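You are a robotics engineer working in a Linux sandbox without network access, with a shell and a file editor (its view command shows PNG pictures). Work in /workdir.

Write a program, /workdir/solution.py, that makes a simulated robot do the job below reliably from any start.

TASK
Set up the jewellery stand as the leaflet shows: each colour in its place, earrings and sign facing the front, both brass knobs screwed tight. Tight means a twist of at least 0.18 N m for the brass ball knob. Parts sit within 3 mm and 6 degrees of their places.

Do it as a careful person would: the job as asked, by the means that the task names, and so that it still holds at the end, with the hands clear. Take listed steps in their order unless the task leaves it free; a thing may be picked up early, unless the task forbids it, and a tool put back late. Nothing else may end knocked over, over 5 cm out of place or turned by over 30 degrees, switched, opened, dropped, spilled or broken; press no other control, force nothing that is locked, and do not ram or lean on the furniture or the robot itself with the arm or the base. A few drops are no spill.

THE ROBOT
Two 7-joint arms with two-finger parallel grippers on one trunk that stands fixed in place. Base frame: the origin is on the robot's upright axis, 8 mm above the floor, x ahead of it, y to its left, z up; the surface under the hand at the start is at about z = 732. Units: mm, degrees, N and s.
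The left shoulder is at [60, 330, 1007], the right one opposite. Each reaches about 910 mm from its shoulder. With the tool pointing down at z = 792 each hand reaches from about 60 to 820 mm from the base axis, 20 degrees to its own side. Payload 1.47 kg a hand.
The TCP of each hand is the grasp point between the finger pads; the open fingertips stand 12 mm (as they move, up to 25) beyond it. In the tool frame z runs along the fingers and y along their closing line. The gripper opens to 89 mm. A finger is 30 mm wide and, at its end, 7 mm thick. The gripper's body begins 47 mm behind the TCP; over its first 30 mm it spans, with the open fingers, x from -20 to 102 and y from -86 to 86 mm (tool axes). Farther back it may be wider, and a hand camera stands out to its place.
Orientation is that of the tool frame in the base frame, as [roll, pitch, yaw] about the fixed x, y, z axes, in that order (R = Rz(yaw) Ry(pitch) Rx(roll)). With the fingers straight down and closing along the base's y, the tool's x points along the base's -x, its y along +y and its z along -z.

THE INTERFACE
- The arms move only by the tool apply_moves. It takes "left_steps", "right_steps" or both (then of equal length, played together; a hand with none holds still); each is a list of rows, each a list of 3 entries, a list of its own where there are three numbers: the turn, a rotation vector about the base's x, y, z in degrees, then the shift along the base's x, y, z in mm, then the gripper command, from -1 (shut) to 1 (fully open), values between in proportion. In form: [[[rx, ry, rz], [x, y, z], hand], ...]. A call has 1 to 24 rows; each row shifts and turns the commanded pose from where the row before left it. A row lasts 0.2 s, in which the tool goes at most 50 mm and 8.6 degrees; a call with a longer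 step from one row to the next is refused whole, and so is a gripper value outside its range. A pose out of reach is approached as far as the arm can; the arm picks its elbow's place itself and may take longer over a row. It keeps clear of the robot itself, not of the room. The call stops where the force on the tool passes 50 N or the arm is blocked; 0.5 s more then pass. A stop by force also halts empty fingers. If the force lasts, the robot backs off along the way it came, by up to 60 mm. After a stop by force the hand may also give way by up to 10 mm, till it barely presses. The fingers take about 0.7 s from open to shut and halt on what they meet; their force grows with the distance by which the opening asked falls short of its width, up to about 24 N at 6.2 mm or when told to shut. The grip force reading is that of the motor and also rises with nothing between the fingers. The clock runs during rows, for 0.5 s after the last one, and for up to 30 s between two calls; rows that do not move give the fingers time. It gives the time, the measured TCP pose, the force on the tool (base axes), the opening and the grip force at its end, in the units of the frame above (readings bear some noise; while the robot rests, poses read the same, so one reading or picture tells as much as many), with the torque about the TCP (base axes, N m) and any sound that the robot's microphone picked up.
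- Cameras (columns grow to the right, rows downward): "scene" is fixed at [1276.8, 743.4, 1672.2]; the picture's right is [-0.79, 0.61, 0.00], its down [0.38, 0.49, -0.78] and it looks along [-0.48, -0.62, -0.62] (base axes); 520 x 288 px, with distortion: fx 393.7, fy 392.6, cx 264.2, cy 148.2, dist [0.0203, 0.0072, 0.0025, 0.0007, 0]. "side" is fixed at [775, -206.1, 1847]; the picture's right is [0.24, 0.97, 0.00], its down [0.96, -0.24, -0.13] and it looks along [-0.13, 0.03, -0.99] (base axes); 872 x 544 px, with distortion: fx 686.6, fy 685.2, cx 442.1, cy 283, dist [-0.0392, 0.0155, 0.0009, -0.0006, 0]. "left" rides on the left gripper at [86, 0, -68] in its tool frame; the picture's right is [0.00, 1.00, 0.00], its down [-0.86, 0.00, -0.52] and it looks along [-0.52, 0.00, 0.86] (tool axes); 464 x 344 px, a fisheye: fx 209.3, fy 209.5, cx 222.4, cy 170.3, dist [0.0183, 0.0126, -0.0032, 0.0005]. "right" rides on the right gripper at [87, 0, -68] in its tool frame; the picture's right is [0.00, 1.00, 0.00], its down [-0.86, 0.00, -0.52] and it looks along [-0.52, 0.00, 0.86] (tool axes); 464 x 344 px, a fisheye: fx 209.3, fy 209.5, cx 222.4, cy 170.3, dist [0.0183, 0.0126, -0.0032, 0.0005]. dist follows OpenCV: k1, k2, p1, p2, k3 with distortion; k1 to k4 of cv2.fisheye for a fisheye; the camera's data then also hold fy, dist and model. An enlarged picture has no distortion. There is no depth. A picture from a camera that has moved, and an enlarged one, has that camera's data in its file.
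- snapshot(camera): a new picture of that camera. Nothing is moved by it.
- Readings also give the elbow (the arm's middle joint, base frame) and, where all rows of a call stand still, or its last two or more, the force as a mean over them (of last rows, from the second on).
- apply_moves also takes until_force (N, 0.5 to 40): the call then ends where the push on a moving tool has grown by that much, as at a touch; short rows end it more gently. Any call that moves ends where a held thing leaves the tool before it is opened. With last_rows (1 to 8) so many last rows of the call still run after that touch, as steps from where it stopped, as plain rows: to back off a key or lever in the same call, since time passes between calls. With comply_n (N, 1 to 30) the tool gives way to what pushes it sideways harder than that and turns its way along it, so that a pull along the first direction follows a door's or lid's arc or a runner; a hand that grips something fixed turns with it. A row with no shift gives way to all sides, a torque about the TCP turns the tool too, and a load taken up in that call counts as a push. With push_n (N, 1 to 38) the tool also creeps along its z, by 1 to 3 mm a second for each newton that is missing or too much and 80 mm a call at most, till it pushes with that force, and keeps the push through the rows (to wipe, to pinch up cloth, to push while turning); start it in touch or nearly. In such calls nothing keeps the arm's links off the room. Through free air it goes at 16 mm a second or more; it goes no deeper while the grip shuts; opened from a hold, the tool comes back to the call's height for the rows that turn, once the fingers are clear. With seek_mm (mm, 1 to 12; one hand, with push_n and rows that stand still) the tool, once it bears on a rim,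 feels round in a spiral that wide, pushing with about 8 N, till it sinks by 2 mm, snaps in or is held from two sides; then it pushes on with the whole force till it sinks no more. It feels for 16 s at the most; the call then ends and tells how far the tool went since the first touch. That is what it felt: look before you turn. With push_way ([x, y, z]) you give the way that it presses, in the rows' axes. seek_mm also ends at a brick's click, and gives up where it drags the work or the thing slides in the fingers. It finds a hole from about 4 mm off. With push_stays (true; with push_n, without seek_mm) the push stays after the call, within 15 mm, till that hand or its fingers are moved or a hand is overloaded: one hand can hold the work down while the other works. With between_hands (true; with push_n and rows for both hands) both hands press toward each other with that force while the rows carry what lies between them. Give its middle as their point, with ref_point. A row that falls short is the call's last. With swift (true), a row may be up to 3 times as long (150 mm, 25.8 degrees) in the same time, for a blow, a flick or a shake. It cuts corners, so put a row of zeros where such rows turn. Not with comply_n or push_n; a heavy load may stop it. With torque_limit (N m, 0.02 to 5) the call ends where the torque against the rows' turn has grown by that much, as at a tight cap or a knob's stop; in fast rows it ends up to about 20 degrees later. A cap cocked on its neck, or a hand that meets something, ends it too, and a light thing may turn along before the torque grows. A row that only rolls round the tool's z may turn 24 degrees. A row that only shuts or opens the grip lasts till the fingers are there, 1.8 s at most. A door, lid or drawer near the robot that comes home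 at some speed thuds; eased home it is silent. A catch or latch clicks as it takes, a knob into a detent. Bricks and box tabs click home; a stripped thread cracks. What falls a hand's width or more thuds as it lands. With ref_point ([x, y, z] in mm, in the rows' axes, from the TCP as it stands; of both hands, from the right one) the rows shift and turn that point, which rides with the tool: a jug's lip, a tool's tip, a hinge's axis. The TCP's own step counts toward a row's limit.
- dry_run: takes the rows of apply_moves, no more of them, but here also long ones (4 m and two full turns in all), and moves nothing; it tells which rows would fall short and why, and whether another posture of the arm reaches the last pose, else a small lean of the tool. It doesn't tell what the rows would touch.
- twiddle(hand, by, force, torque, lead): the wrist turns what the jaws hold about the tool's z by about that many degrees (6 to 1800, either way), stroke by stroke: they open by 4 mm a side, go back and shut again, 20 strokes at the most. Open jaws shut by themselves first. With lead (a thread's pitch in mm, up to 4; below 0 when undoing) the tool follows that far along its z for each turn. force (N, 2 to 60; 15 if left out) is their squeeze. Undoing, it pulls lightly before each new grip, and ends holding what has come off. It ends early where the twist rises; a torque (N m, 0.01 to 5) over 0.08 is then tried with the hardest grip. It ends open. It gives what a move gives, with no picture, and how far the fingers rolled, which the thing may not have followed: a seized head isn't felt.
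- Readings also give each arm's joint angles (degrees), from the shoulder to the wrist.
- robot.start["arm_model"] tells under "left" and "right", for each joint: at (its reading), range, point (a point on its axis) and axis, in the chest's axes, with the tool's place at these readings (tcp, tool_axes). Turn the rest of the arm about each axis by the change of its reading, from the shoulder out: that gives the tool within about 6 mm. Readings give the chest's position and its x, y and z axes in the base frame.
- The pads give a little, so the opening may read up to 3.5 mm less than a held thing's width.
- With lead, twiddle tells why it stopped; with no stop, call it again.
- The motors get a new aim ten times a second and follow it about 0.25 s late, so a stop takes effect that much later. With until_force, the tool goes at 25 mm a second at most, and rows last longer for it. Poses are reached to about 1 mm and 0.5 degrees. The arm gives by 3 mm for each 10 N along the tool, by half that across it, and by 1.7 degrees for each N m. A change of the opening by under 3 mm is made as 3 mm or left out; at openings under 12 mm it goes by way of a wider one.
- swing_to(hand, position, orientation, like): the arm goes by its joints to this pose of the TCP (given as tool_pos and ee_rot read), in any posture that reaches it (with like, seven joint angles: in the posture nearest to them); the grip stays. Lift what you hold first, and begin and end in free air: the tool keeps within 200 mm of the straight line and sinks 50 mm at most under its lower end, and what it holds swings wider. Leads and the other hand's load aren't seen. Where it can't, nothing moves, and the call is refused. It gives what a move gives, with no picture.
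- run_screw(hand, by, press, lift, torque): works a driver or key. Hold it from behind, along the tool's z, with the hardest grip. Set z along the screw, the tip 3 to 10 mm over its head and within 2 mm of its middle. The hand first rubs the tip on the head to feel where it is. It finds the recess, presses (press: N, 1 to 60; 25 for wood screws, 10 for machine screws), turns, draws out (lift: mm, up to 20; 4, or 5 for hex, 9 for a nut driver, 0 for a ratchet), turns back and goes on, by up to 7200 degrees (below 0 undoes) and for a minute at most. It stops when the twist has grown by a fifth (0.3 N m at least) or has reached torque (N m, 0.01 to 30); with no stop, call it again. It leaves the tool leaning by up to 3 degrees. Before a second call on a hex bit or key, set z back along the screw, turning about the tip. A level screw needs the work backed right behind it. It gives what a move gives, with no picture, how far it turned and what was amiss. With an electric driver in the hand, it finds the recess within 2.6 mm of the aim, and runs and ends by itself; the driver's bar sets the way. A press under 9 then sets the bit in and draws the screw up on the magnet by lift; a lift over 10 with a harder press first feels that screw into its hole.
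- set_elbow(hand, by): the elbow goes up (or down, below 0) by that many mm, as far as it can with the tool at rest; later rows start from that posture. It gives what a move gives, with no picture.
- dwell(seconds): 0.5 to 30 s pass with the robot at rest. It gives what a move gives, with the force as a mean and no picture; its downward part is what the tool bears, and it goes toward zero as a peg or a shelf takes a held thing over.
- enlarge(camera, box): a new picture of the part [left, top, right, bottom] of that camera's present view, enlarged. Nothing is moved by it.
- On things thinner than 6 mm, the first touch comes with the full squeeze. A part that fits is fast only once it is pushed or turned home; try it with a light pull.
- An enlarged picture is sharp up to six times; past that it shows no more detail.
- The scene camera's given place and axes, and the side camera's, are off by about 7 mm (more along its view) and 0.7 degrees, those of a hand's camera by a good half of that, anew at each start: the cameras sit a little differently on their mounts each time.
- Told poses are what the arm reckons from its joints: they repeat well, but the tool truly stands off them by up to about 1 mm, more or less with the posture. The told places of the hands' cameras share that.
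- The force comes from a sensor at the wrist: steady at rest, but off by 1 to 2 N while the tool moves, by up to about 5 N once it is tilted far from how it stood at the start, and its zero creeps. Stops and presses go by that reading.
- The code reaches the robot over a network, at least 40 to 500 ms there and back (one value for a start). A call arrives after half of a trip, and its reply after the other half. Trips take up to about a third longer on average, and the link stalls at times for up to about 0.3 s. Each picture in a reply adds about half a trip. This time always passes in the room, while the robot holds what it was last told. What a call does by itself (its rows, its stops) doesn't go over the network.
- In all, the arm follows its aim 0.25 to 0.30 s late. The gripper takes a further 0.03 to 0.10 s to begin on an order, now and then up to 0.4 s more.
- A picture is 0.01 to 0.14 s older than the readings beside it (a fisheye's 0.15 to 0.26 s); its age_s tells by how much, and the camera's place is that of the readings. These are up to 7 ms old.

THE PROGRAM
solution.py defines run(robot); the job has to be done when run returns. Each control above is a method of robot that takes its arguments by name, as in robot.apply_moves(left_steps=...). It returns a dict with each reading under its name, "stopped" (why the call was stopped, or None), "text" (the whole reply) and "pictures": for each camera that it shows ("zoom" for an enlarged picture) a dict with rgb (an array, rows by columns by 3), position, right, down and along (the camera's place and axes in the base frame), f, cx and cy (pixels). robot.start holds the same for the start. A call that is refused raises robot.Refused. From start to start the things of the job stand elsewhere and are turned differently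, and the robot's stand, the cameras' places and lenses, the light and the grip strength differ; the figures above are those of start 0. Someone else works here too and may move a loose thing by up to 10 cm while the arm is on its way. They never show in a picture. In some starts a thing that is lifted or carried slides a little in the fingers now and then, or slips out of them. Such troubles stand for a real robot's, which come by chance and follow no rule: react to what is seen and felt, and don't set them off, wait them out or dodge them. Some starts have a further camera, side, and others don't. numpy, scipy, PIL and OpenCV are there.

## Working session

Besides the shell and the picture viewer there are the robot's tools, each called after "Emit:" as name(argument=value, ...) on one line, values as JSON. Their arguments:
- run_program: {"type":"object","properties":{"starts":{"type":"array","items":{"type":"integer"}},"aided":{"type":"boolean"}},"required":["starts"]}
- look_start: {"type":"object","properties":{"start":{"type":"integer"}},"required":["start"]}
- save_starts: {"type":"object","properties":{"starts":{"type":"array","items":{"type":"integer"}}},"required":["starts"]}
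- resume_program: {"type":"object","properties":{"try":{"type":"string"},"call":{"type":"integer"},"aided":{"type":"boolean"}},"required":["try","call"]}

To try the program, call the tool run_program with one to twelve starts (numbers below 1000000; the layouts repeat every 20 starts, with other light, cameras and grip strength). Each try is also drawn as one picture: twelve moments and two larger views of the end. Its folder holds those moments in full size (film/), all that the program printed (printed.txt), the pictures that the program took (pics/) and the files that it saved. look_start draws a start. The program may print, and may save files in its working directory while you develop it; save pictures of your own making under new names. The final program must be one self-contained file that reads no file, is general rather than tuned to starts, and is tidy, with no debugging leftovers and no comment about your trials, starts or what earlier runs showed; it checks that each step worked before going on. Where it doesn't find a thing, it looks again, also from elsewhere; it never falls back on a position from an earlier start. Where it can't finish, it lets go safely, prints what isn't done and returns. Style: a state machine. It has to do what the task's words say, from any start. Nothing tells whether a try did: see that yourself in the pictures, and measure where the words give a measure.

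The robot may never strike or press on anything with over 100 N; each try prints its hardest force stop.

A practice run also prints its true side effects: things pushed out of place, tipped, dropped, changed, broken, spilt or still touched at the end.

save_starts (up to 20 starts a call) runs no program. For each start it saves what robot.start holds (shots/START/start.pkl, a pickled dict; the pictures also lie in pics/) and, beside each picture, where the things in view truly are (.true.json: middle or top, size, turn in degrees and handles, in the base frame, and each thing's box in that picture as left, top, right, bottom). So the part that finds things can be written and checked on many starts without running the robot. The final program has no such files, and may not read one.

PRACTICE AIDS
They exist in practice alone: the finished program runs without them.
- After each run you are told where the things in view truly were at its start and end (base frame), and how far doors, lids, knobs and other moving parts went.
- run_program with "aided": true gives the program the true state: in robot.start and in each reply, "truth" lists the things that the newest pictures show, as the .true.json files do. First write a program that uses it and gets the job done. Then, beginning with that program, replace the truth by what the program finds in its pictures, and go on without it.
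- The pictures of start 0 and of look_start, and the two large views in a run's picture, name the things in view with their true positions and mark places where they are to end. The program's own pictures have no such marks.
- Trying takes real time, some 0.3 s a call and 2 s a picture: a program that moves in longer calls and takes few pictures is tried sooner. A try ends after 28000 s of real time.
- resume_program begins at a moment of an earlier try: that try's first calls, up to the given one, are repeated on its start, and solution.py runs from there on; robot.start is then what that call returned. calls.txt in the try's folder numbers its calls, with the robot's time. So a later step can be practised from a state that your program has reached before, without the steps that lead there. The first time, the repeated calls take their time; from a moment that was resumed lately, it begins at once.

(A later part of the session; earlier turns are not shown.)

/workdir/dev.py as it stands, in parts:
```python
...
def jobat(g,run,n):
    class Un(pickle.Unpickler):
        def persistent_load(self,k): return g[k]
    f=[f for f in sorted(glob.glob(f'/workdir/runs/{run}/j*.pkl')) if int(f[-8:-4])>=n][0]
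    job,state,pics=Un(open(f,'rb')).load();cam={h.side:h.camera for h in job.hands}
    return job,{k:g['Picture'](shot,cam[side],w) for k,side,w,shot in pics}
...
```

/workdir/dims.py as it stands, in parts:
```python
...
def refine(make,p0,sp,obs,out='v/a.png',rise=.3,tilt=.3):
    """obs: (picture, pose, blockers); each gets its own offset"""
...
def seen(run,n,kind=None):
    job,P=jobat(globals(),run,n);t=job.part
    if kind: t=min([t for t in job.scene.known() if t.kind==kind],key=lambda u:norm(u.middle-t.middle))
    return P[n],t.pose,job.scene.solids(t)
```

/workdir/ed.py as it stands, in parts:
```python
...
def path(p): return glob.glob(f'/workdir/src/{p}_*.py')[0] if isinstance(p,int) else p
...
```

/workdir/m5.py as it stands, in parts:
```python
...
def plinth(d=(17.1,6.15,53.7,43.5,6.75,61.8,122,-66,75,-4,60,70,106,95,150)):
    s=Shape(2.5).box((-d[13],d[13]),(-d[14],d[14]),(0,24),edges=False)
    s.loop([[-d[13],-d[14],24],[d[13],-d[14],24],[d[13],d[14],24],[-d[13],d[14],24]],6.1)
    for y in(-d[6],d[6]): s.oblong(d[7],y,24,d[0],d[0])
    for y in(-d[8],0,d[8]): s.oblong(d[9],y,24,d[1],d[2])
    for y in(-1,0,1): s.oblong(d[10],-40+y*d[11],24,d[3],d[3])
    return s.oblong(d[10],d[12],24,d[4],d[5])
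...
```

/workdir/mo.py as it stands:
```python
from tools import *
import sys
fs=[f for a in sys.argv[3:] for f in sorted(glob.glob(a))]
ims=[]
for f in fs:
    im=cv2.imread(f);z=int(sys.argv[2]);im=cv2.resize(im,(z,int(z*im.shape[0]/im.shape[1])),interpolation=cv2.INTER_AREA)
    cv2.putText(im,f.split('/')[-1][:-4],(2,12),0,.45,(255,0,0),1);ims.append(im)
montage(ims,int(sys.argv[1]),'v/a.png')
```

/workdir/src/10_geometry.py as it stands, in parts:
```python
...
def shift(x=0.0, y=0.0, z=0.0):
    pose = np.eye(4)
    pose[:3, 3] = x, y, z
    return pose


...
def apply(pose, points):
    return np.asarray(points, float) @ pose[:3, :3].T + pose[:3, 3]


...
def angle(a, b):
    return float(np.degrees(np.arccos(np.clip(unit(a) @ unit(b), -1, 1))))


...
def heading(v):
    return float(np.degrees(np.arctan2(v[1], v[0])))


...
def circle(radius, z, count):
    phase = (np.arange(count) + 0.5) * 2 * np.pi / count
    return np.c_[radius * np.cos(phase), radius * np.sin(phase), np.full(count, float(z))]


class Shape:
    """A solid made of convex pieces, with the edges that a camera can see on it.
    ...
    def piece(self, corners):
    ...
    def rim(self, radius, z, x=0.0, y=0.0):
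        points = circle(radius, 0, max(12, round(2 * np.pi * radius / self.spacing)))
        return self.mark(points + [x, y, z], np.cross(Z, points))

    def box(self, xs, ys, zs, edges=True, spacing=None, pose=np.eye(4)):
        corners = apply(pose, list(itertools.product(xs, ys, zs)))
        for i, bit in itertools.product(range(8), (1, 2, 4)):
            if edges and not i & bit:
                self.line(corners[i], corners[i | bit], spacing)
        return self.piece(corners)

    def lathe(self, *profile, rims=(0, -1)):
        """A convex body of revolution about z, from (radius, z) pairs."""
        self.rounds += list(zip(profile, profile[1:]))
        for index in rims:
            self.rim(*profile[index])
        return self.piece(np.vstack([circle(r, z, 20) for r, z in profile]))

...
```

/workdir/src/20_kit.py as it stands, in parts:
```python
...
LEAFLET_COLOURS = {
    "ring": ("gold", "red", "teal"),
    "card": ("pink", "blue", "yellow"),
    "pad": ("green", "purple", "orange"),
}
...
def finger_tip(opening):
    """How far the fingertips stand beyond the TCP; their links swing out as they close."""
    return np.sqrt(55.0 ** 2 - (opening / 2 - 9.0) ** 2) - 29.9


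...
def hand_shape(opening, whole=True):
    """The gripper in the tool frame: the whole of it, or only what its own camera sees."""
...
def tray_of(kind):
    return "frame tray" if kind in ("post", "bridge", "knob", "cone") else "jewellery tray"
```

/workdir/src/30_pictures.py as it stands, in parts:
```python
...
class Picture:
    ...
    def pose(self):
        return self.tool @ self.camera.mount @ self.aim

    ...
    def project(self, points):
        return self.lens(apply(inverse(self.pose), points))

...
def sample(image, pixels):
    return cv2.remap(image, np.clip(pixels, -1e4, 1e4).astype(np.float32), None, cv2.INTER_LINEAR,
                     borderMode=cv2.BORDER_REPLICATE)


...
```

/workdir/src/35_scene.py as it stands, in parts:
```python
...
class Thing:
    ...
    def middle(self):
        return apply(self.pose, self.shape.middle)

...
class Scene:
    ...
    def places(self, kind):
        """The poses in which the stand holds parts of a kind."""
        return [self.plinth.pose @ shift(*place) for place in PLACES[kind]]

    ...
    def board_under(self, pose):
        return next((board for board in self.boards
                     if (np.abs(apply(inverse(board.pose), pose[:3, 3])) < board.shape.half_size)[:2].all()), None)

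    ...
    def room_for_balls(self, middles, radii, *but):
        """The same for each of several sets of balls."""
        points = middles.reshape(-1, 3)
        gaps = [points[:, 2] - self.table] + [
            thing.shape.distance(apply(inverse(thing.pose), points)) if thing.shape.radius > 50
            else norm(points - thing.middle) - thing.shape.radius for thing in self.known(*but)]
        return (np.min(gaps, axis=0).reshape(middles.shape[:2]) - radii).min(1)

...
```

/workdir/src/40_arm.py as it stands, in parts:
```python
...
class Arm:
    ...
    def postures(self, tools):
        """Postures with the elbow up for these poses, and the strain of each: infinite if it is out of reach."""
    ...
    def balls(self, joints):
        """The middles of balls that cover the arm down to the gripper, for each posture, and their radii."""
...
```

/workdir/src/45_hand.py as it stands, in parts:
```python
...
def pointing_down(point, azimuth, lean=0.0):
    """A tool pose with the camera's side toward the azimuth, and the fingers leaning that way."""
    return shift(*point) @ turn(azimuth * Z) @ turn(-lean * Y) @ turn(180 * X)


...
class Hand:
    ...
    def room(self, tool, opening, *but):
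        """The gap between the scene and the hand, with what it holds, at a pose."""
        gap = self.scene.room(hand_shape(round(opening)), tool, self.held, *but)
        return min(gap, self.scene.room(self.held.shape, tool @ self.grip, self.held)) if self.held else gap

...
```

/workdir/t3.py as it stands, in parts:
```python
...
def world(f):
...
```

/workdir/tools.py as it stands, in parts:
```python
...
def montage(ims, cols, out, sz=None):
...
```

```bash
cd /workdir && grep -n "" runs/024_start47/log.txt | cut -c1-200 | sed -n '24,50p'; sed -n '84,96p' runs/024_start47/calls.txt | cut -c1-300; echo; cut -c1-200 runs/024_start56/log.txt | tail -22
```

```text
24:   fit on_verify post [-1.3 -0.4 -0.7 -0.1  0.4  1.1] sup [76.] free [-0.1  0.1 -0.3  0.1 -0.2 -0.8]
25:76 verify_post0 True [-1.3 -0.4 -0.7] 0s
26:81 locate_bridge0 walnut bridge [ 768.  -341.4  770. ] tilt 0 [-0.1  0.1  0. ] 1s
27:81 plan_bridge0 right cost 1.8 goal lean 0 58 58 0s
28:   fit on_approach bridge [-0.2  0.1  0.   0.   0.   0. ] sup [87.] free [-0.  -0.2  0.4 -0.1  0.2  0. ]
29:84 approach_bridge0 0s
30:87 grasp_bridge0 42.0 25.9 [-0.1 -0.3 -1.1] 0s
31:89 carry_bridge0 42.0 25.6 [ 0.1 -0.2 -0.8] 0s
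32:   fit on_align bridge [ 0.2  0.4 -0.   0.   0.   0.6] sup [27.] free [-0.1 -1.1 -3.7  0.  -0.1 -0.6]
33:   fit anchor plinth [-0.1  0.1 -0.9  0.   0.  -0.1] sup [97. 92.] free [-0.1 -0.   0.2  0.1  0.1  0. ]
34:91 align_bridge0 0s
35:94 seat_bridge0 CARRY [-0.7  0.1 25.4 -0.3  0.4  0. ] [-0.1 -0.4 -0.8] 0s
36:95 carry_bridge0 42.0 25.4 [ 0.3 -0.2 -1. ] 0s
37:   fit on_align bridge [-0.2  0.3 -0.   0.  -0.   0.1] sup [29.] free [-0.1 -1.1 -3.6 -0.   0.  -0.6]
38:   fit anchor plinth [ 0.4 -0.4  0.5 -0.   0.   0.2] sup [84. 71.] free [ 0.1  0.  -0.3 -0.2 -0.  -0.1]
39:97 align_bridge0 0s
40:100 seat_bridge0 CARRY [ 0.1 -0.7 25.4  0.1 -0.1 -0. ] [ 0.   0.  -0.9] 0s
41:101 carry_bridge0 42.0 25.5 [ 0.  -0.2 -1.5] 0s
42:   fit on_align bridge [ 0.   0.4 -0.   0.   0.  -0.1] sup [29.] free [-0.1 -1.1 -3.3  0.   0.1 -0.5]
43:   fit anchor plinth [-0.4  1.5  0.3  0.  -0.  -0.2] sup [92. 87.] free [ 0.  -0.  -0.   0.  -0.1  0. ]
44:103 align_bridge0 0s
45:106 seat_bridge0 CARRY [-0.6  0.6 24.4 -0.4  0.5  0. ] [ 0.1 -0.1 -1.1] 0s
46:107 carry_bridge0 42.0 25.7 [ 0.2 -0.4 -0.9] 0s
47:   fit on_align bridge [ 0.2 -0.4 -0.   0.   0.   0.1] sup [30.] free [-0.1 -1.1 -3.3  0.1  0.  -0.6]
48:   fit anchor plinth [ 0.6 -1.4  0.  -0.   0.   0.1] sup [87. 68.] free [ 0.1  0.  -0.2 -0.2 -0.1 -0.1]
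49:109 align_bridge0 0s
50:111 seat_bridge0 SETBACK the walnut bridge does not go into its place
84 172.6 s enlarge
85 175.6 s apply_moves
86 177.0 s apply_moves
87 178.4 s apply_moves
88 184.0 s apply_moves
89 186.4 s apply_moves
90 186.5 s enlarge
91 186.6 s snapshot
92 188.4 s apply_moves
93 192.4 s apply_moves
94 193.8 s apply_moves
95 194.8 s apply_moves
96 194.9 s enlarge

40 survey_post0 731.1225036246294 [675.9  50.2 743.1] [ 1.9 -1.4 -0.3 -0.1  0.3 -0. ] [ 0.3 -1.  -3.9 -0.5 -0.3 -0.2] 52s
45 locate_post1 gold post [ 603.8 -408.6  789.4] tilt 0 [-1.   0.1  0.5] 0s
45 plan_post1 right cost 1.9 goal lean 20 30 30 0s
   fit on_approach post [-0.3  0.3 -0.   0.   0.  -0.8] sup [80.] free [-0.6 -0.1  2.7 -0.1  2.2  0.6]
48 approach_post1 0s
51 grasp_post1 14.0 25.3 [-0.6  0.  -1. ] 0s
52 carry_post1 14.0 25.3 [-0.3  0.  -0.7] 0s
   fit on_align post [-0.3  0.1  0.   0.   0.4  1.6] sup [76.] free [-0.1 -0.1 -0.2 -0.1 -0.   1.1]
   fit anchor plinth [ 1.1  1.   2.3 -0.   0.   0.2] sup [93. 78.] free [-0.  -0.   0.1 -0.2  0.1 -0. ]
54 align_post1 0s
56 seat_post1 RELEASE [ 0.1  0.5 -0.9  0.   0.  -0.1] [-0.7 -0.5  5.3] 0s
   fit on_verify post [-0.5  0.3 -1.4  0.1  1.1 -1. ] sup [80.] free [-0.   0.  -0.3  0.  -0.1 -0.1]
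59 verify_post1 True [-0.5  0.3 -1.4] 0s
64 locate_post0 gold post [ 603.5 -348.8  789. ] tilt 0 [0.1 1.5 0.4] 0s
64 plan_post0 right cost 0.0 goal lean 0 30 30 0s
   fit on_approach post [-1.2  0.4 -0.  -0.   0.   1.6] sup [76.] free [-0.3 -0.1  0.6 -0.2  1.   0.6]
67 approach_post0 0s
70 grasp_post0 14.0 25.2 [-0.1  0.  -0.8] 0s
72 carry_post0 SETBACK the right arm finds no clear way
72 recover_post0 0s
73 finish_post0 0s
```

View /workdir/start0/pics/000_side.png

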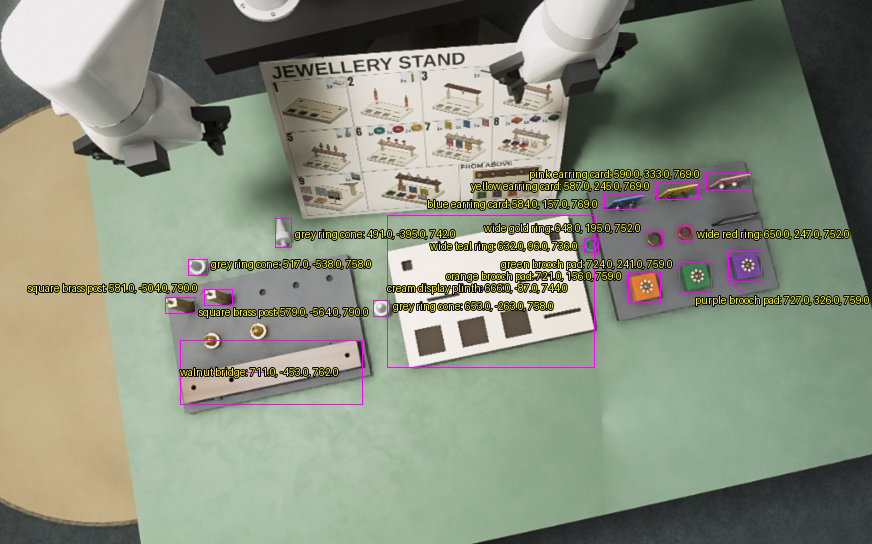

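```bash
cd /workdir && ls runs/024_start50/film | head -20; python3 mo.py 4 400 'runs/024_start50/o0369*' 'runs/024_start50/o0370*' 'runs/024_start50/o0375*' 'runs/024_start50/o0376*' 'runs/024_start47/o0090*' 'runs/024_start47/o0091*' 'runs/024_start47/o0096*' 'runs/024_start56/o0067*'
```

```text
00_0s.png
01_26s.png
02_66s.png
03_120s.png
04_151s.png
05_190s.png
06_253s.png
07_316s.png
08_396s.png
09_494s.png
10_646s.png
11_793s.png
```

View /workdir/v/a.png

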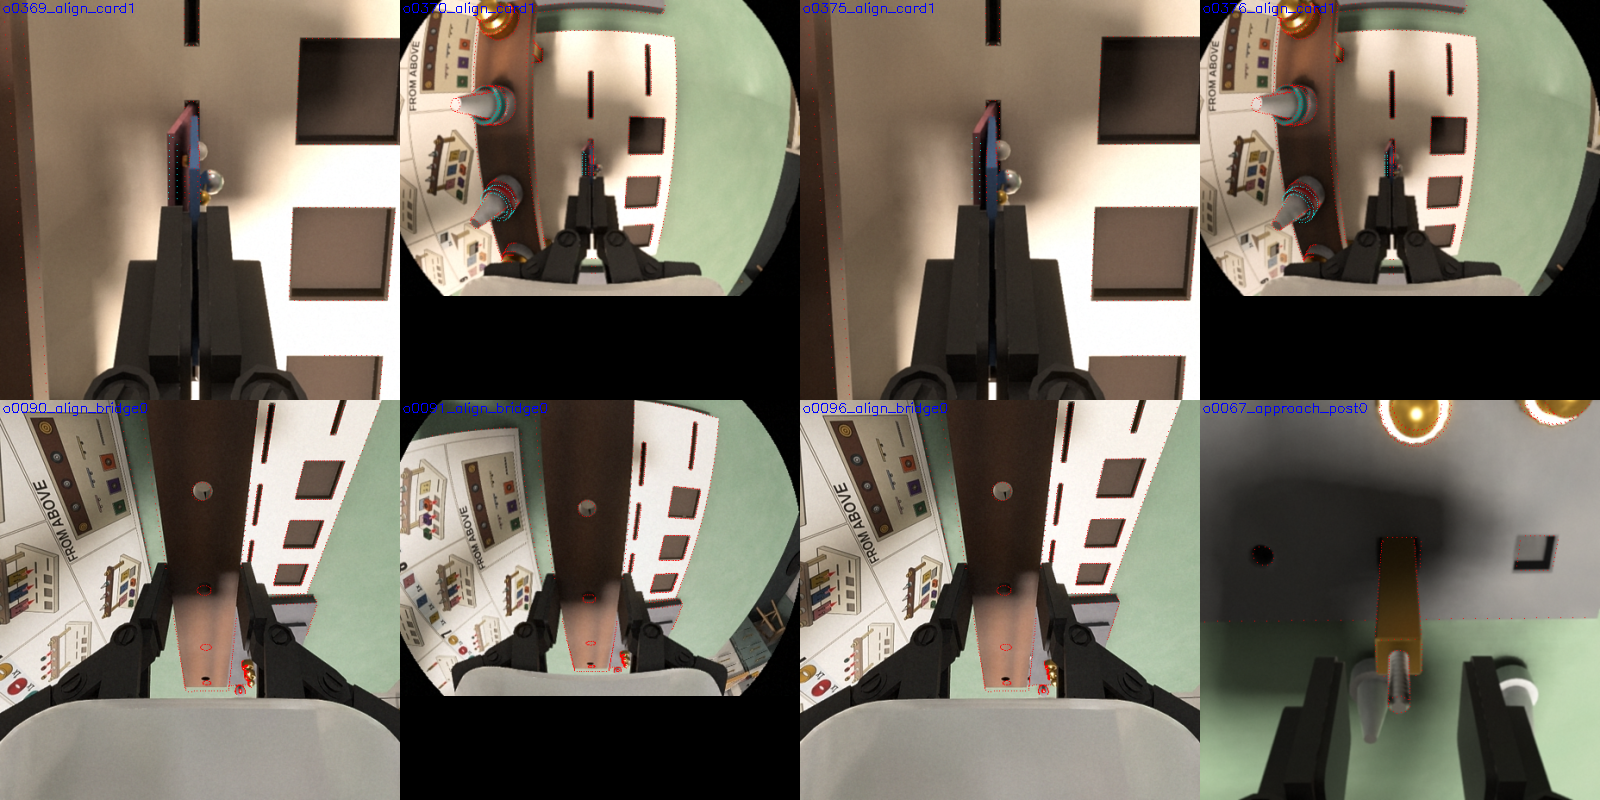

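```bash
cd /workdir && cat t2.py | head -30; export OMP_NUM_THREADS=1 OPENBLAS_NUM_THREADS=1; (python3 t3.py 0 > o0.txt 2>&1 &) ; python3 t3.py 1 > o1.txt 2>&1; sleep 20; cat o0.txt o1.txt | sort
```

```text
from dev import *
load(globals())
def setup(f):
    L=pickle.load(open(f,'rb'));S=L[-1]['start'];T=L[-1]['truth'];C=pickle.load(open(f.replace('.pkl','.cal'),'rb'))
    cams={h:Camera(S['pictures'][h],toolpose(S,h)) for h in('left','right')}
    for h,c in cams.items(): c.mount,c.gains=C['cams'][h]
    get=lambda t,h=None:[Picture(l['pic'],cams[l['cam']],l['read'][l['cam']+'_grip_width']) for l in L[:-1] if l['tag']==t and h in(None,l['cam'])]
    sc=Scene();sc.table=C['table']
    for k,W in C['poses'].items(): sc.fixed[k].pose=W
    return sc,get,T
def err(t,W,T):
    c=[x for x in T if (t.kind in x['name'].replace('earring','').replace('ring cone','cone')) and (t.colour in x['name'] or t.kind not in LEAFLET_COLOURS)]
    if not c or W is None: return -1,0
    m=apply(W,t.shape.middle);x=min(c,key=lambda x:norm(m-x['centre']))
    return norm(m-x['centre']),angle(W[:3,2],Z)-x['tilt']
if __name__=='__main__':
  for f in sorted(glob.glob('data/??.pkl'))[int(sys.argv[1])::2]:
    sc,get,T=setup(f);o=f[5:7];t0=time.time()
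    P={k:get('areazoom',h)+get('areazoom2',h) for k,h in(('frame tray','right'),('jewellery tray','left'))}
    for t in sorted(sc.parts,key=lambda t:(t.kind=='cone',-t.shape.radius)):
        s,W=sc.find(t,P[tray_of(t.kind)],sc.fixed[tray_of(t.kind)].middle,230);e=err(t,W,T)
        o+=f' {t.kind[:2]}{100*s:.0f}'+(f'({e[0]:.0f},{e[1]:.0f})' if e[0]>2 or abs(e[1])>5 else '')
        if s>.3:
            t.pose=W
            if sc.turned_round(t,P[tray_of(t.kind)]): o+='FLIP'
    t=[t for t in sc.parts if t.colour=='teal'][0];pp=get('teal')+get('teal2')
    if pp:
        s,W=sc.find(t,pp,t.middle,25);e=err(t,W,T);o+=' | teal %.0f(%.0f,%.0f)'%(100*s,*e)
        if f[5:7] in('20','26','53','52','54','48'): montage([draw(p,[(t.shape,W,sc.solids(t))]) for p in pp],2,f'v/teal{f[5:7]}.png')
    print(o,'%.0fs'%(time.time()-t0),flush=True)
20 poR0 poR0 brR1 knR0 knR0 coR0 coR0 coXXXX riL1 riL0 riXXXX caL4R6 caR3 caL3 paL0R2 paL8 paL3 siL3 15s
21 poR1 poR0 brXXXX knR2 knR1 coR1 coR4 coR9R0 riL1 riL0 riL9L0 caXXXX caL4 caL3 paL5R4 paL5 paL2 siL2 12s
26 poR2 poR0 brXXXX knR2 knR1 coXXXX coR13R1 coR9R1 riL1 riL1 riXXXX caXXXX caL4 caL3 paXXXX paXXXX paL4 siL3 65s
35 poR2 poR0 brXXXX knR2 knR1 coXXXX coXXXX coR10R0 riL0 riL0 riL0 caL3R8 caL4 caL3 paL3R4 paL3 paL2 siL2 6s
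42 poR1 poR0 brXXXX knR1 knR0 coR0 coR0 coR9R0 riL3 riL2 riL1 caXXXX caR4 caXXXX paL2R6 paL1R6 paL2R9 siL7 4s
43 poR1 poR1 brXXXX knR2 knR2 coR1 coR1 coXXXX riL1 riL0 riL0 caXXXX caL4 caL3 paL0R6 paL5 paL2 siL2 3s
44 poR1 poR0 brXXXX knR1 knR0 coR1 coR0 coXXXX riL1 riL1 riL0 caL4R7 caL4 caL3 paL5R5 paL4R5 paL4 siL3 4s
45 poR1 poR0 brR1 knR1 knR0 coR0 coR8R0 coR10R0 riL0 riL0 riL0 caL3R6 caL3 caL3 paL6 paL2 paL1 siL2 5s
47 poR1 poR0 brR2 knR1 knR0 coR1 coR0 coR10R0 riL0 riL0 riL0 caL3R6 caL4 caL3 paL1R3 paL4 paL2 siL2 4s
48 poR1L1 poR0 brXXXX knR5 knR1 coR3 coL2 coR2 riL0 riL0 riL7 caXXXX caL4 caL3 paL6 paL2 paL2 siL2 3s
50 poR0 poR0 brR1 knR0 knR14R0 coR0 coR1 coR1 riL1 riL0 riL0 caL4R6 caR3 caL3 paL0R3 paL5 paL2 siL2 5s
52 poR8 poR0 brXXXX knR4 knXXXX coR3 coL1 coR8R1 riL0 riL0 riL1 caXXXX caL3 caL3 paL6 paL4 paL2 siL3 25s
54 poR1L0 poR1 brXXXX knXXXX knR2 coL5 coR2 coR8R2 riL0 riL0 riL0 caL3 caL3 caL3 paL6 paL1 paL1 siL1 5s
57 poR1 poR0 brXXXX knR2 knR1 coR1 coR0 coR0 riL1 riL0 riL0 caXXXX caL4 caL3 paL2R8 paL6 paL2 siL2 2s
59 poR1 poR0 brXXXX knR1 knR0 coR0 coR8R0 coR8R0 riL1 riL0 riL0 caL4R6 caL4 caL3 paL2R2 paL5 paL2 siL2 5s
```

```bash
cd /workdir && sleep 45; cat o0.txt o1.txt | sort | cut -c1-200 | grep -E "^(49|51|53|56|58)"; cat > t4.py <<'E'
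from t3 import *
for f in sorted(glob.glob('data/??.pkl'),key=lambda f:int(f[5:7])%20):
    sc,hands=world(f);o='%s L%d plinth %s yaw %.0f:'%(f[5:7],int(f[5:7])%20,sc.plinth.pose[:2,3].round(),heading(sc.plinth.pose[:3,0]))
    for t in sc.parts:
        b=sc.board_under(shift(*t.middle));tl=angle(t.pose[:3,2],Z)
        if tl>6 or b is None or b.kind!=tray_of(t.kind):
            o+=' %s[%s t%.0f h%.0f %s]'%(t.kind if t.kind not in LEAFLET_COLOURS else str(t),'tab' if b is None else b.kind[:3],tl,heading(t.pose[:3,2]) if tl>6 else 0,','.join('%.0f'%v for v in t.middle[:2]))
    print(o)
E
python3 t4.py
```

```text
49 poR0 poR0 brR1 knR0 knR0 coR0 coR1 coR10R0 riL2 riL1 riL1 caXXXX caXXXX caL4 paL3R0 paL4R0 paL7 siL4 4s
51 poR2 poR0 brR3 knR2 knR0 coR10R1 coXXXX coXXXX riR4 riL3 riL3 caXXXX caR4 caL4 paL5 paL5 paL3 siL3 6s
53 poR0L0 poR0 brXXXX knR5 knR1 coR4 coR2 coR1 riL0 riL0 riL0 caL3 caL3 caL3 paL3 paL1 paL1 siL1 2s
56 poR2 poR0 brR1 knR2 knR0 coR1 coR0 coR8R0 riL0 riL0 riL0 caL4 caL3 caL3 paL4 paL2 paL1 siL2 4s
58 poR0 poR0 brR1 knR0 knR0 coR0 coR1 coR2 riL2 riL1 riL0 caXXXX caR3 caL4 paL1R2 paL1R2 paL7 siL4 3s
20 L0 plinth [666. -87.] yaw -2: cone[tab t0 h0 517,-538] cone[tab t1 h0 654,-262] cone[tab t106 h-179 491,-394] teal ring[tab t1 h0 631,95]
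21 L1 plinth [709.  45.] yaw 11: cone[tab t1 h0 795,-441] cone[tab t0 h0 634,-223] cone[tab t106 h-171 603,-321] teal ring[tab t88 h91 649,236]
42 L2 plinth [ 734. -105.] yaw -2: cone[tab t0 h0 582,-493] cone[tab t1 h0 650,-296] cone[tab t106 h153 591,-394]
43 L3 plinth [702.  24.] yaw 14: cone[tab t1 h0 725,-444] cone[tab t106 h-165 660,-327]
44 L4 plinth [712. -17.] yaw 6: cone[tab t0 h0 632,-336] cone[tab t106 h-176 586,-221]
45 L5 plinth [654. -15.] yaw -8: cone[tab t1 h0 523,-261] cone[tab t106 h178 510,-450] cone[tab t106 h-89 612,-563]
26 L6 plinth [743.  31.] yaw 9: cone[tab t106 h-173 637,-392] cone[tab t105 h-170 610,-274] cone[tab t105 h101 698,-155] teal ring[tab t48 h-79 673,206]
47 L7 plinth [687.  -4.] yaw -3: cone[tab t1 h0 589,-395] cone[tab t106 h-88 685,-549]
48 L8 plinth [723. 135.] yaw 8: cone[tab t0 h0 653,-317] cone[tab t0 h0 633,-58] cone[tab t0 h0 760,-379] teal ring[tab t52 h-73 680,316]
49 L9 plinth [ 676. -118.] yaw -9: cone[tab t1 h0 565,-320] cone[tab t106 h156 494,-450]
50 L10 plinth [670. -36.] yaw 4: knob[tab t112 h-98 713,-563] cone[tab t1 h0 560,-224] cone[tab t1 h0 562,-364]
51 L11 plinth [ 641. -117.] yaw 164: cone[tab t106 h154 431,-442] cone[tab t105 h159 515,-281] cone[tab t106 h153 414,-500]
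52 L12 plinth [731. 106.] yaw 0: knob[tab t92 h-84 759,-387] cone[tab t0 h0 602,-267] cone[tab t1 h0 622,-89] cone[tab t105 h-88 705,-435] teal ring[tab t1 h0 718,301]
53 L13 plinth [696. 159.] yaw 8: cone[tab t1 h0 624,-287] cone[tab t0 h0 649,-30] cone[tab t1 h0 719,-357]
54 L14 plinth [698. 192.] yaw 13: knob[tab t0 h0 853,-290] cone[tab t0 h0 697,-282] cone[tab t0 h0 640,-135] cone[tab t106 h-166 649,-48]
35 L15 plinth [700.  42.] yaw 6: cone[tab t104 h180 612,-222] cone[tab t106 h-175 620,-368] cone[tab t104 h-177 606,-186]
56 L16 plinth [676.  51.] yaw -2: cone[tab t0 h0 528,-335] cone[tab t1 h0 523,-409] cone[tab t57 h91 584,-113]
57 L17 plinth [715.  23.] yaw 11: cone[tab t0 h0 662,-376] cone[tab t0 h0 711,-502] cone[tab t0 h0 650,-309]
58 L18 plinth [ 693. -109.] yaw -4: cone[tab t0 h0 530,-566] cone[tab t1 h0 586,-279]
59 L19 plinth [677. -31.] yaw 0: cone[tab t0 h0 585,-229] cone[tab t106 h-176 590,-356] cone[tab t106 h-174 578,-308]
```

```bash
cd /workdir && cat > t5.py <<'E'
from t3 import *
def upto(sc,kinds):
    for kind in kinds:
        ps=[t for t in sc.parts if t.kind==kind]
        for t,p in zip(ps,sc.places(kind)): t.pose=p
if __name__=='__main__':
 for f in sorted(glob.glob('data/??.pkl'),key=lambda f:int(f[5:7])%20):
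    sc,hands=world(f);upto(sc,['post','bridge','knob','cone','ring']);o=f[5:7]
    for i,place in enumerate(sc.places('card')):
        t=[t for t in sc.parts if t.kind=='card'][i];best=[]
        for h in hands:
          b=(-99,)
          for side in (0,180):
            for lean in range(-50,51,5):
                # lowest finger corner 12 below the card's top
                s,c=np.sin(np.radians(lean)),np.cos(np.radians(lean))
                for along in (0,-12,12):
                  tool=place@shift(0,along,52)@pointing_down([0,0,0],-90+side,lean)@shift(0,0,-finger_tip(2.4));tool=shift(z=12.7*abs(s))@tool
                  q,st=h.arm.postures(tool)
                  if st[0]==np.inf or h.arm.postures(shift(z=45)@tool)[1][0]==np.inf: continue
                  g=sc.room(hand_shape(13),tool,t);ga=sc.room_for_balls(*h.arm.balls(q),t)[0]
                  b=max(b,(min(g,ga-5),g,ga,side,lean,along))
          best.append(h.side[0]+('%.0f/%.0f(%d,%d,%d)'%b[1:] if len(b)>1 else '-'))
        t.pose=place;o+=' | '+' '.join(best)
    print(o,flush=True)
E
python3 t5.py
```

```text
20 | l2/28(180,-25,12) r4/65(180,10,0) | l4/37(180,-10,12) r4/63(180,10,-12) | l4/51(0,10,0) r3/33(0,0,12)
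21 | l2/39(0,25,12) r3/34(0,-20,12) | l4/45(180,-10,12) r-1/24(0,-35,12) | l4/57(0,10,0) r-1/15(0,-45,-12)
42 | l- r4/46(180,10,0) | l- r4/42(0,-10,-12) | l-1/47(0,50,12) r2/36(180,25,-12)
43 | l2/64(0,25,12) r4/30(0,-10,0) | l4/74(0,10,12) r1/25(0,-25,0) | l4/81(0,10,0) r-1/14(180,40,12)
44 | l2/20(0,25,12) r4/39(0,-10,0) | l4/29(0,10,12) r4/33(0,-10,-12) | l4/41(180,-10,0) r2/28(180,25,-12)
45 | l2/41(0,25,12) r4/77(0,-10,0) | l4/46(0,10,12) r4/30(0,10,12) | l4/53(0,10,0) r2/58(0,-25,-12)
26 | l-0/29(180,-35,0) r- | l3/39(0,15,12) r- | l4/58(180,-10,0) r-
47 | l2/32(180,-25,12) r4/53(180,10,0) | l4/41(0,10,12) r4/41(0,-10,-12) | l4/62(0,10,0) r2/36(180,25,-12)
48 | l2/41(0,25,12) r- | l4/44(0,10,12) r- | l4/50(0,10,0) r-
49 | l-1/16(0,45,12) r4/60(0,-10,0) | l0/24(0,30,-12) r4/40(0,10,12) | l3/44(0,20,-12) r3/33(0,0,12)
50 | l2/38(0,25,12) r4/52(0,-10,0) | l4/43(0,10,12) r4/50(0,-10,-12) | l4/53(0,10,0) r2/48(0,-25,-12)
51 | l4/35(180,10,0) r4/23(180,10,0) | l2/28(0,-20,0) r4/70(180,-10,12) | l-1/17(180,40,12) r4/81(180,-10,0)
52 | l2/34(0,25,12) r0/72(0,-30,12) | l4/41(180,-10,12) r-1/46(0,-45,-12) | l4/51(180,-10,0) r-
53 | l3/31(0,0,-12) r-1/50(0,-50,-12) | l4/60(0,10,12) r- | l4/61(180,-10,0) r-
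54 | l3/36(0,0,-12) r- | l4/54(0,10,12) r- | l4/64(180,-10,0) r-
35 | l2/55(0,25,12) r4/41(0,-10,0) | l4/66(0,10,12) r3/34(0,-15,-12) | l4/81(180,-10,0) r-1/24(0,-35,0)
56 | l2/51(180,-25,12) r4/81(180,10,0) | l4/54(0,10,12) r4/64(0,-10,-12) | l4/57(0,10,0) r2/56(180,25,-12)
57 | l2/58(180,-25,12) r3/32(0,-20,12) | l4/68(0,10,12) r-1/26(0,-35,12) | l4/81(180,-10,0) r-1/18(0,-45,-12)
58 | l-1/7(0,45,12) r4/60(0,-10,0) | l-0/17(0,35,-12) r4/55(0,-10,-12) | l3/27(0,20,-12) r3/29(0,0,12)
59 | l2/35(180,-25,12) r4/57(0,-10,0) | l4/42(0,10,12) r4/48(0,-10,-12) | l4/49(180,-10,0) r2/41(180,25,-12)
```

```bash
cd /workdir && ls runs/024_start50/o*.png | sed -n '1,200p' | xargs -n1 basename | tr '\n' ' ' | cut -c1-1800; python3 mo.py 4 460 'runs/024_start50/o0078*' 'runs/024_start50/o0079*' 'runs/024_start50/o0083*' 'runs/024_start50/o0085*' 'runs/024_start50/o0088*'  'runs/024_start50/o011[3-9]*'
```

```text
o0008_survey_post0.png o0011_survey_post0.png o0012_survey_post0.png o0014_survey_post0.png o0019_survey_post0.png o0022_survey_post0.png o0023_survey_post0.png o0025_survey_post0.png o0028_survey_post0.png o0030_survey_post0.png o0033_survey_post0.png o0035_survey_post0.png o0037_survey_post0.png o0039_survey_post0.png o0041_locate_post1.png o0043_locate_post1.png o0046_approach_post1.png o0051_align_post1.png o0052_align_post1.png o0057_verify_post1.png o0060_locate_post0.png o0062_locate_post0.png o0065_approach_post0.png o0070_align_post0.png o0071_align_post0.png o0076_verify_post0.png o0079_locate_post0.png o0081_locate_post0.png o0083_locate_bridge0.png o0085_locate_bridge0.png o0088_approach_bridge0.png o0094_align_bridge0.png o0095_align_bridge0.png o0100_verify_bridge0.png o0103_locate_knob1.png o0105_locate_knob1.png o0108_approach_knob1.png o0111_locate_knob1.png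 o0113_locate_knob1.png o0115_locate_knob1.png o0117_locate_knob1.png o0119_locate_knob1.png o0121_locate_knob1.png o0124_approach_knob1.png o0129_align_knob1.png o0130_align_knob1.png o0135_align_knob1.png o0136_align_knob1.png o0141_verify_knob1.png o0187_locate_knob1.png o0189_locate_knob1.png o0211_verify_knob1.png o0215_locate_knob0.png o0217_locate_knob0.png o0219_locate_cone2.png o0221_locate_cone2.png o0224_approach_cone2.png o0229_align_cone2.png o0230_align_cone2.png o0235_verify_cone2.png o0238_locate_cone1.png o0240_locate_cone1.png o0243_approach_cone1.png o0248_align_cone1.png o0249_align_cone1.png o0254_verify_cone1.png o0257_locate_cone0.png o0259_locate_cone0.png o0262_approach_cone0.png o0267_align_cone0.png o0268_align_cone0.png o0273_verify_cone0.png o0278_locate_ring0.png o0280_locate_ring0.png o0283_approach_ring0.png o0288_align_ring0.png o0289_align_ring0.png o0294_verify_ring
```

View /workdir/v/a.png

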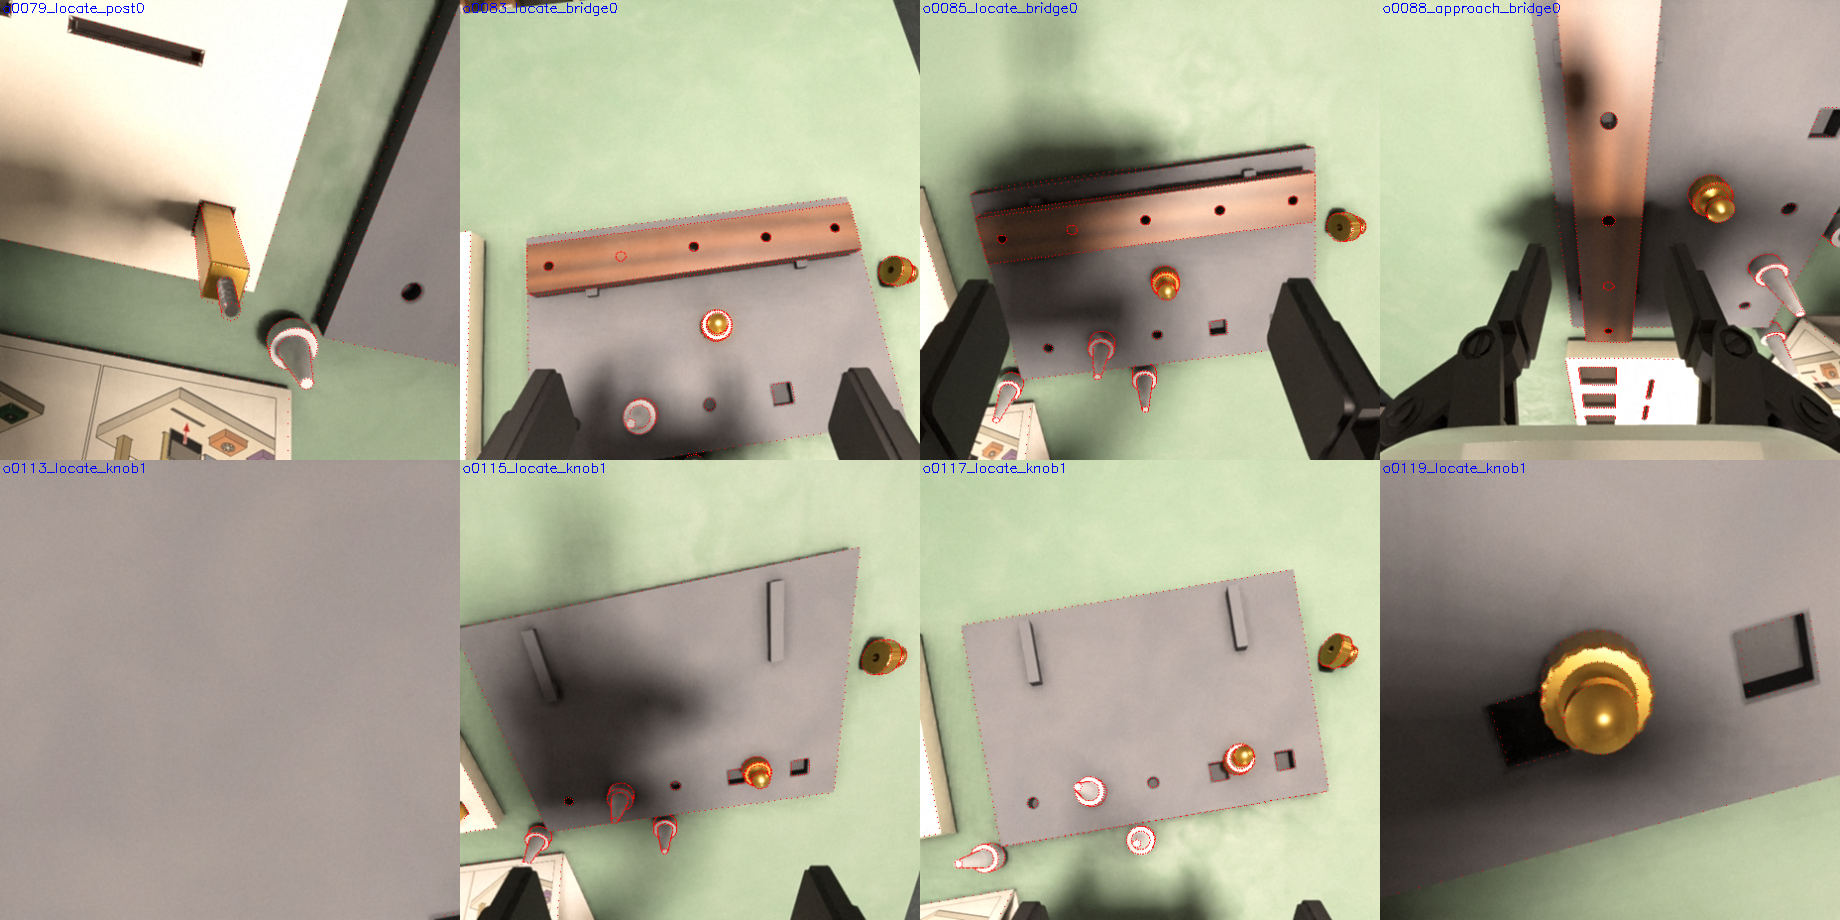

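```bash
cd /workdir && cat > m1.py <<'E'
from dims import *
def ns(R,pat): return [int(os.path.basename(f)[1:5]) for f in sorted(glob.glob(f'runs/{R}/o*{pat}*.png'))]
def post(w,s,r,h): return Shape(1.2).box((-w,w),(-w,w),(0,s),spacing=2.5).lathe((r,s),(r,h))
def ring(ro,ri,a,b,c,e):
    shape, outer, inner = Shape(1.5), circle(ro, 0, 16), circle(ri+.2, 0, 16)
    for i in range(16):
        wall = np.array([outer[i - 1], outer[i], inner[i - 1], inner[i]])
        shape.piece(np.vstack([wall, wall + b * Z]))
    shape.rounds.append(((ro, 0.5), (ro, 7.5)))
    return shape.rim(ro, a).rim(ro, b).rim(ri, c).rim(ri, e)
if sys.argv[1]=='post':
    obs=[seen(R,n) for R in('024_start50','024_start47','024_start45') for n in ns(R,'approach_post')+ns(R,'verify_post')]
    refine(post,dict(w=7,s=86.3,r=3,h=106.9),dict(s=.01),obs,rise=.8,tilt=.7)
else:
    R='024_start50';obs=[seen(R,n) for n in ns(R,'approach_ring')+ns(R,'verify_ring')+ns(R,'locate_ring')[-1:]]
    refine(ring,dict(ro=11.5,ri=9.1,a=.4,b=7.6,c=.2,e=7.8),dict(a=.01),obs,rise=.5,out='v/b.png')
E
python3 m1.py post; python3 m1.py ring; python3 -c "
import cv2,numpy as np
a=cv2.imread('v/a.png');b=cv2.imread('v/b.png');cv2.imwrite('v/a.png',np.vstack([a[:400],b[:400]]))"
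```

```text
{'w': 6.9, 's': 86.3, 'r': 3.04, 'h': 106.58}
[ 0.81  0.    0.28 -0.02 -0.42  0.08] 0.79
[ 0.06 -0.24 -0.45 -0.13 -0.31  1.19] 0.82
[0. 0. 0. 0. 0. 0.] 0.00
[ 0.34  0.1   0.13  0.09 -0.19 -1.12] 0.79
[-0.29 -0.08 -0.51 -0.05 -0.07 -0.28] 0.84
[ 0.75 -0.07 -0.14 -0.11 -0.62 -0.1 ] 0.81
[0. 0. 0. 0. 0. 0.] 0.00
[0. 0. 0. 0. 0. 0.] 0.00
[ 0.01  0.44 -0.47  0.26 -0.24 -2.77] 0.83
[ 0.57 -0.3   0.26 -0.2  -0.27  1.01] 0.83
[ 0.08  0.9   0.54  0.38 -0.03 -0.16] 0.85
[0. 0. 0. 0. 0. 0.] 0.00
{'ro': 11.65, 'ri': 9.16, 'a': 0.4, 'b': 7.47, 'c': -0.15, 'e': 8.31}
[ 0.68  0.    0.98 -0.25 -0.17  0.05] 0.94
[0.18 0.08 0.42 0.16 0.11 0.  ] 0.96
[-0.43  0.07 -0.6  -0.08 -0.03 -0.01] 0.95
[0. 0. 0. 0. 0. 0.] 0.00
[0. 0. 0. 0. 0. 0.] 0.00
[0. 0. 0. 0. 0. 0.] 0.00
[ 0.16 -0.17 -0.6  -0.06  0.04 -0.01] 0.87
```

View /workdir/v/a.png

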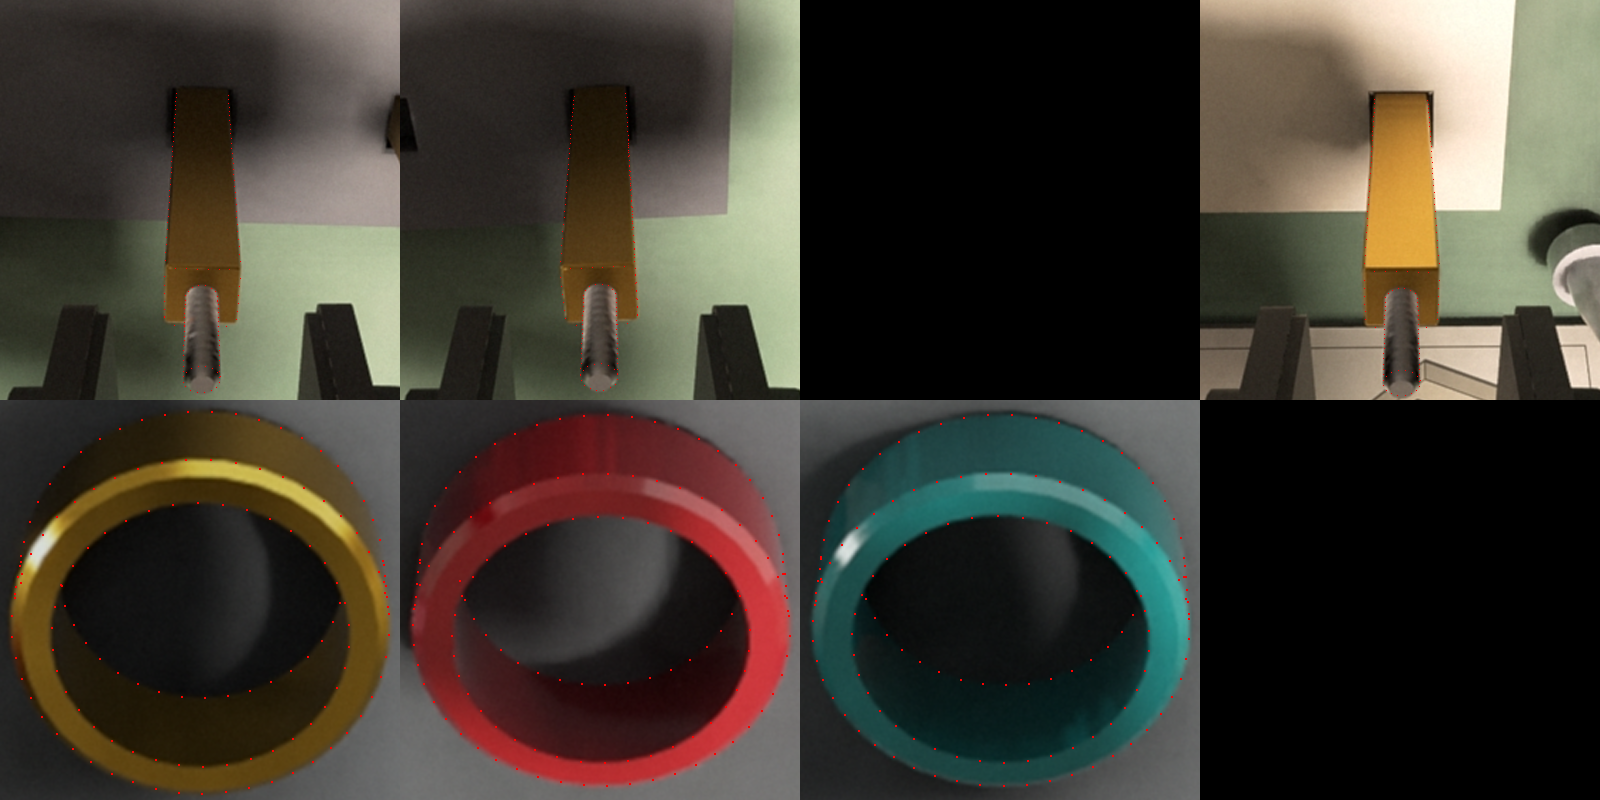

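```bash
cd /workdir && cat > m2.py <<'E'
from dims import *
def top(p,W,z,hx,hy,s=2.5):
    u,v=np.meshgrid(np.arange(-hy,hy,1/s),np.arange(-hx,hx,1/s));P=apply(W,np.dstack([v,u,0*u+z]))
    im=np.ascontiguousarray(sample(np.float32(p.shot['rgb']),p.project(P))[:,:,::-1].astype(np.uint8))
    for y in range(-140,141,20):
        for x in range(-100,101,20): cv2.circle(im,(int((y+hy)*s),int((x+hx)*s)),1,(0,255,255) if x and y else (0,0,255),-1)
    return im
job,P=jobat(globals(),'024_start50',121);sc=job.scene
a=top(P[117],sc.fixed['frame tray'].pose,24,120,160)
job,P=jobat(globals(),'024_start50',39);sc=job.scene
b=top(P[28],sc.fixed['jewellery tray'].pose,16,120,160);c=top(P[30],sc.fixed['jewellery tray'].pose,16,120,160)
job,P=jobat(globals(),'024_start50',359);e=top(P[359],job.scene.fixed['jewellery tray'].pose,16,120,160)
montage([a,b,c,e],2,'v/a.png')
E
python3 m2.py
```

```text
(no output)
```

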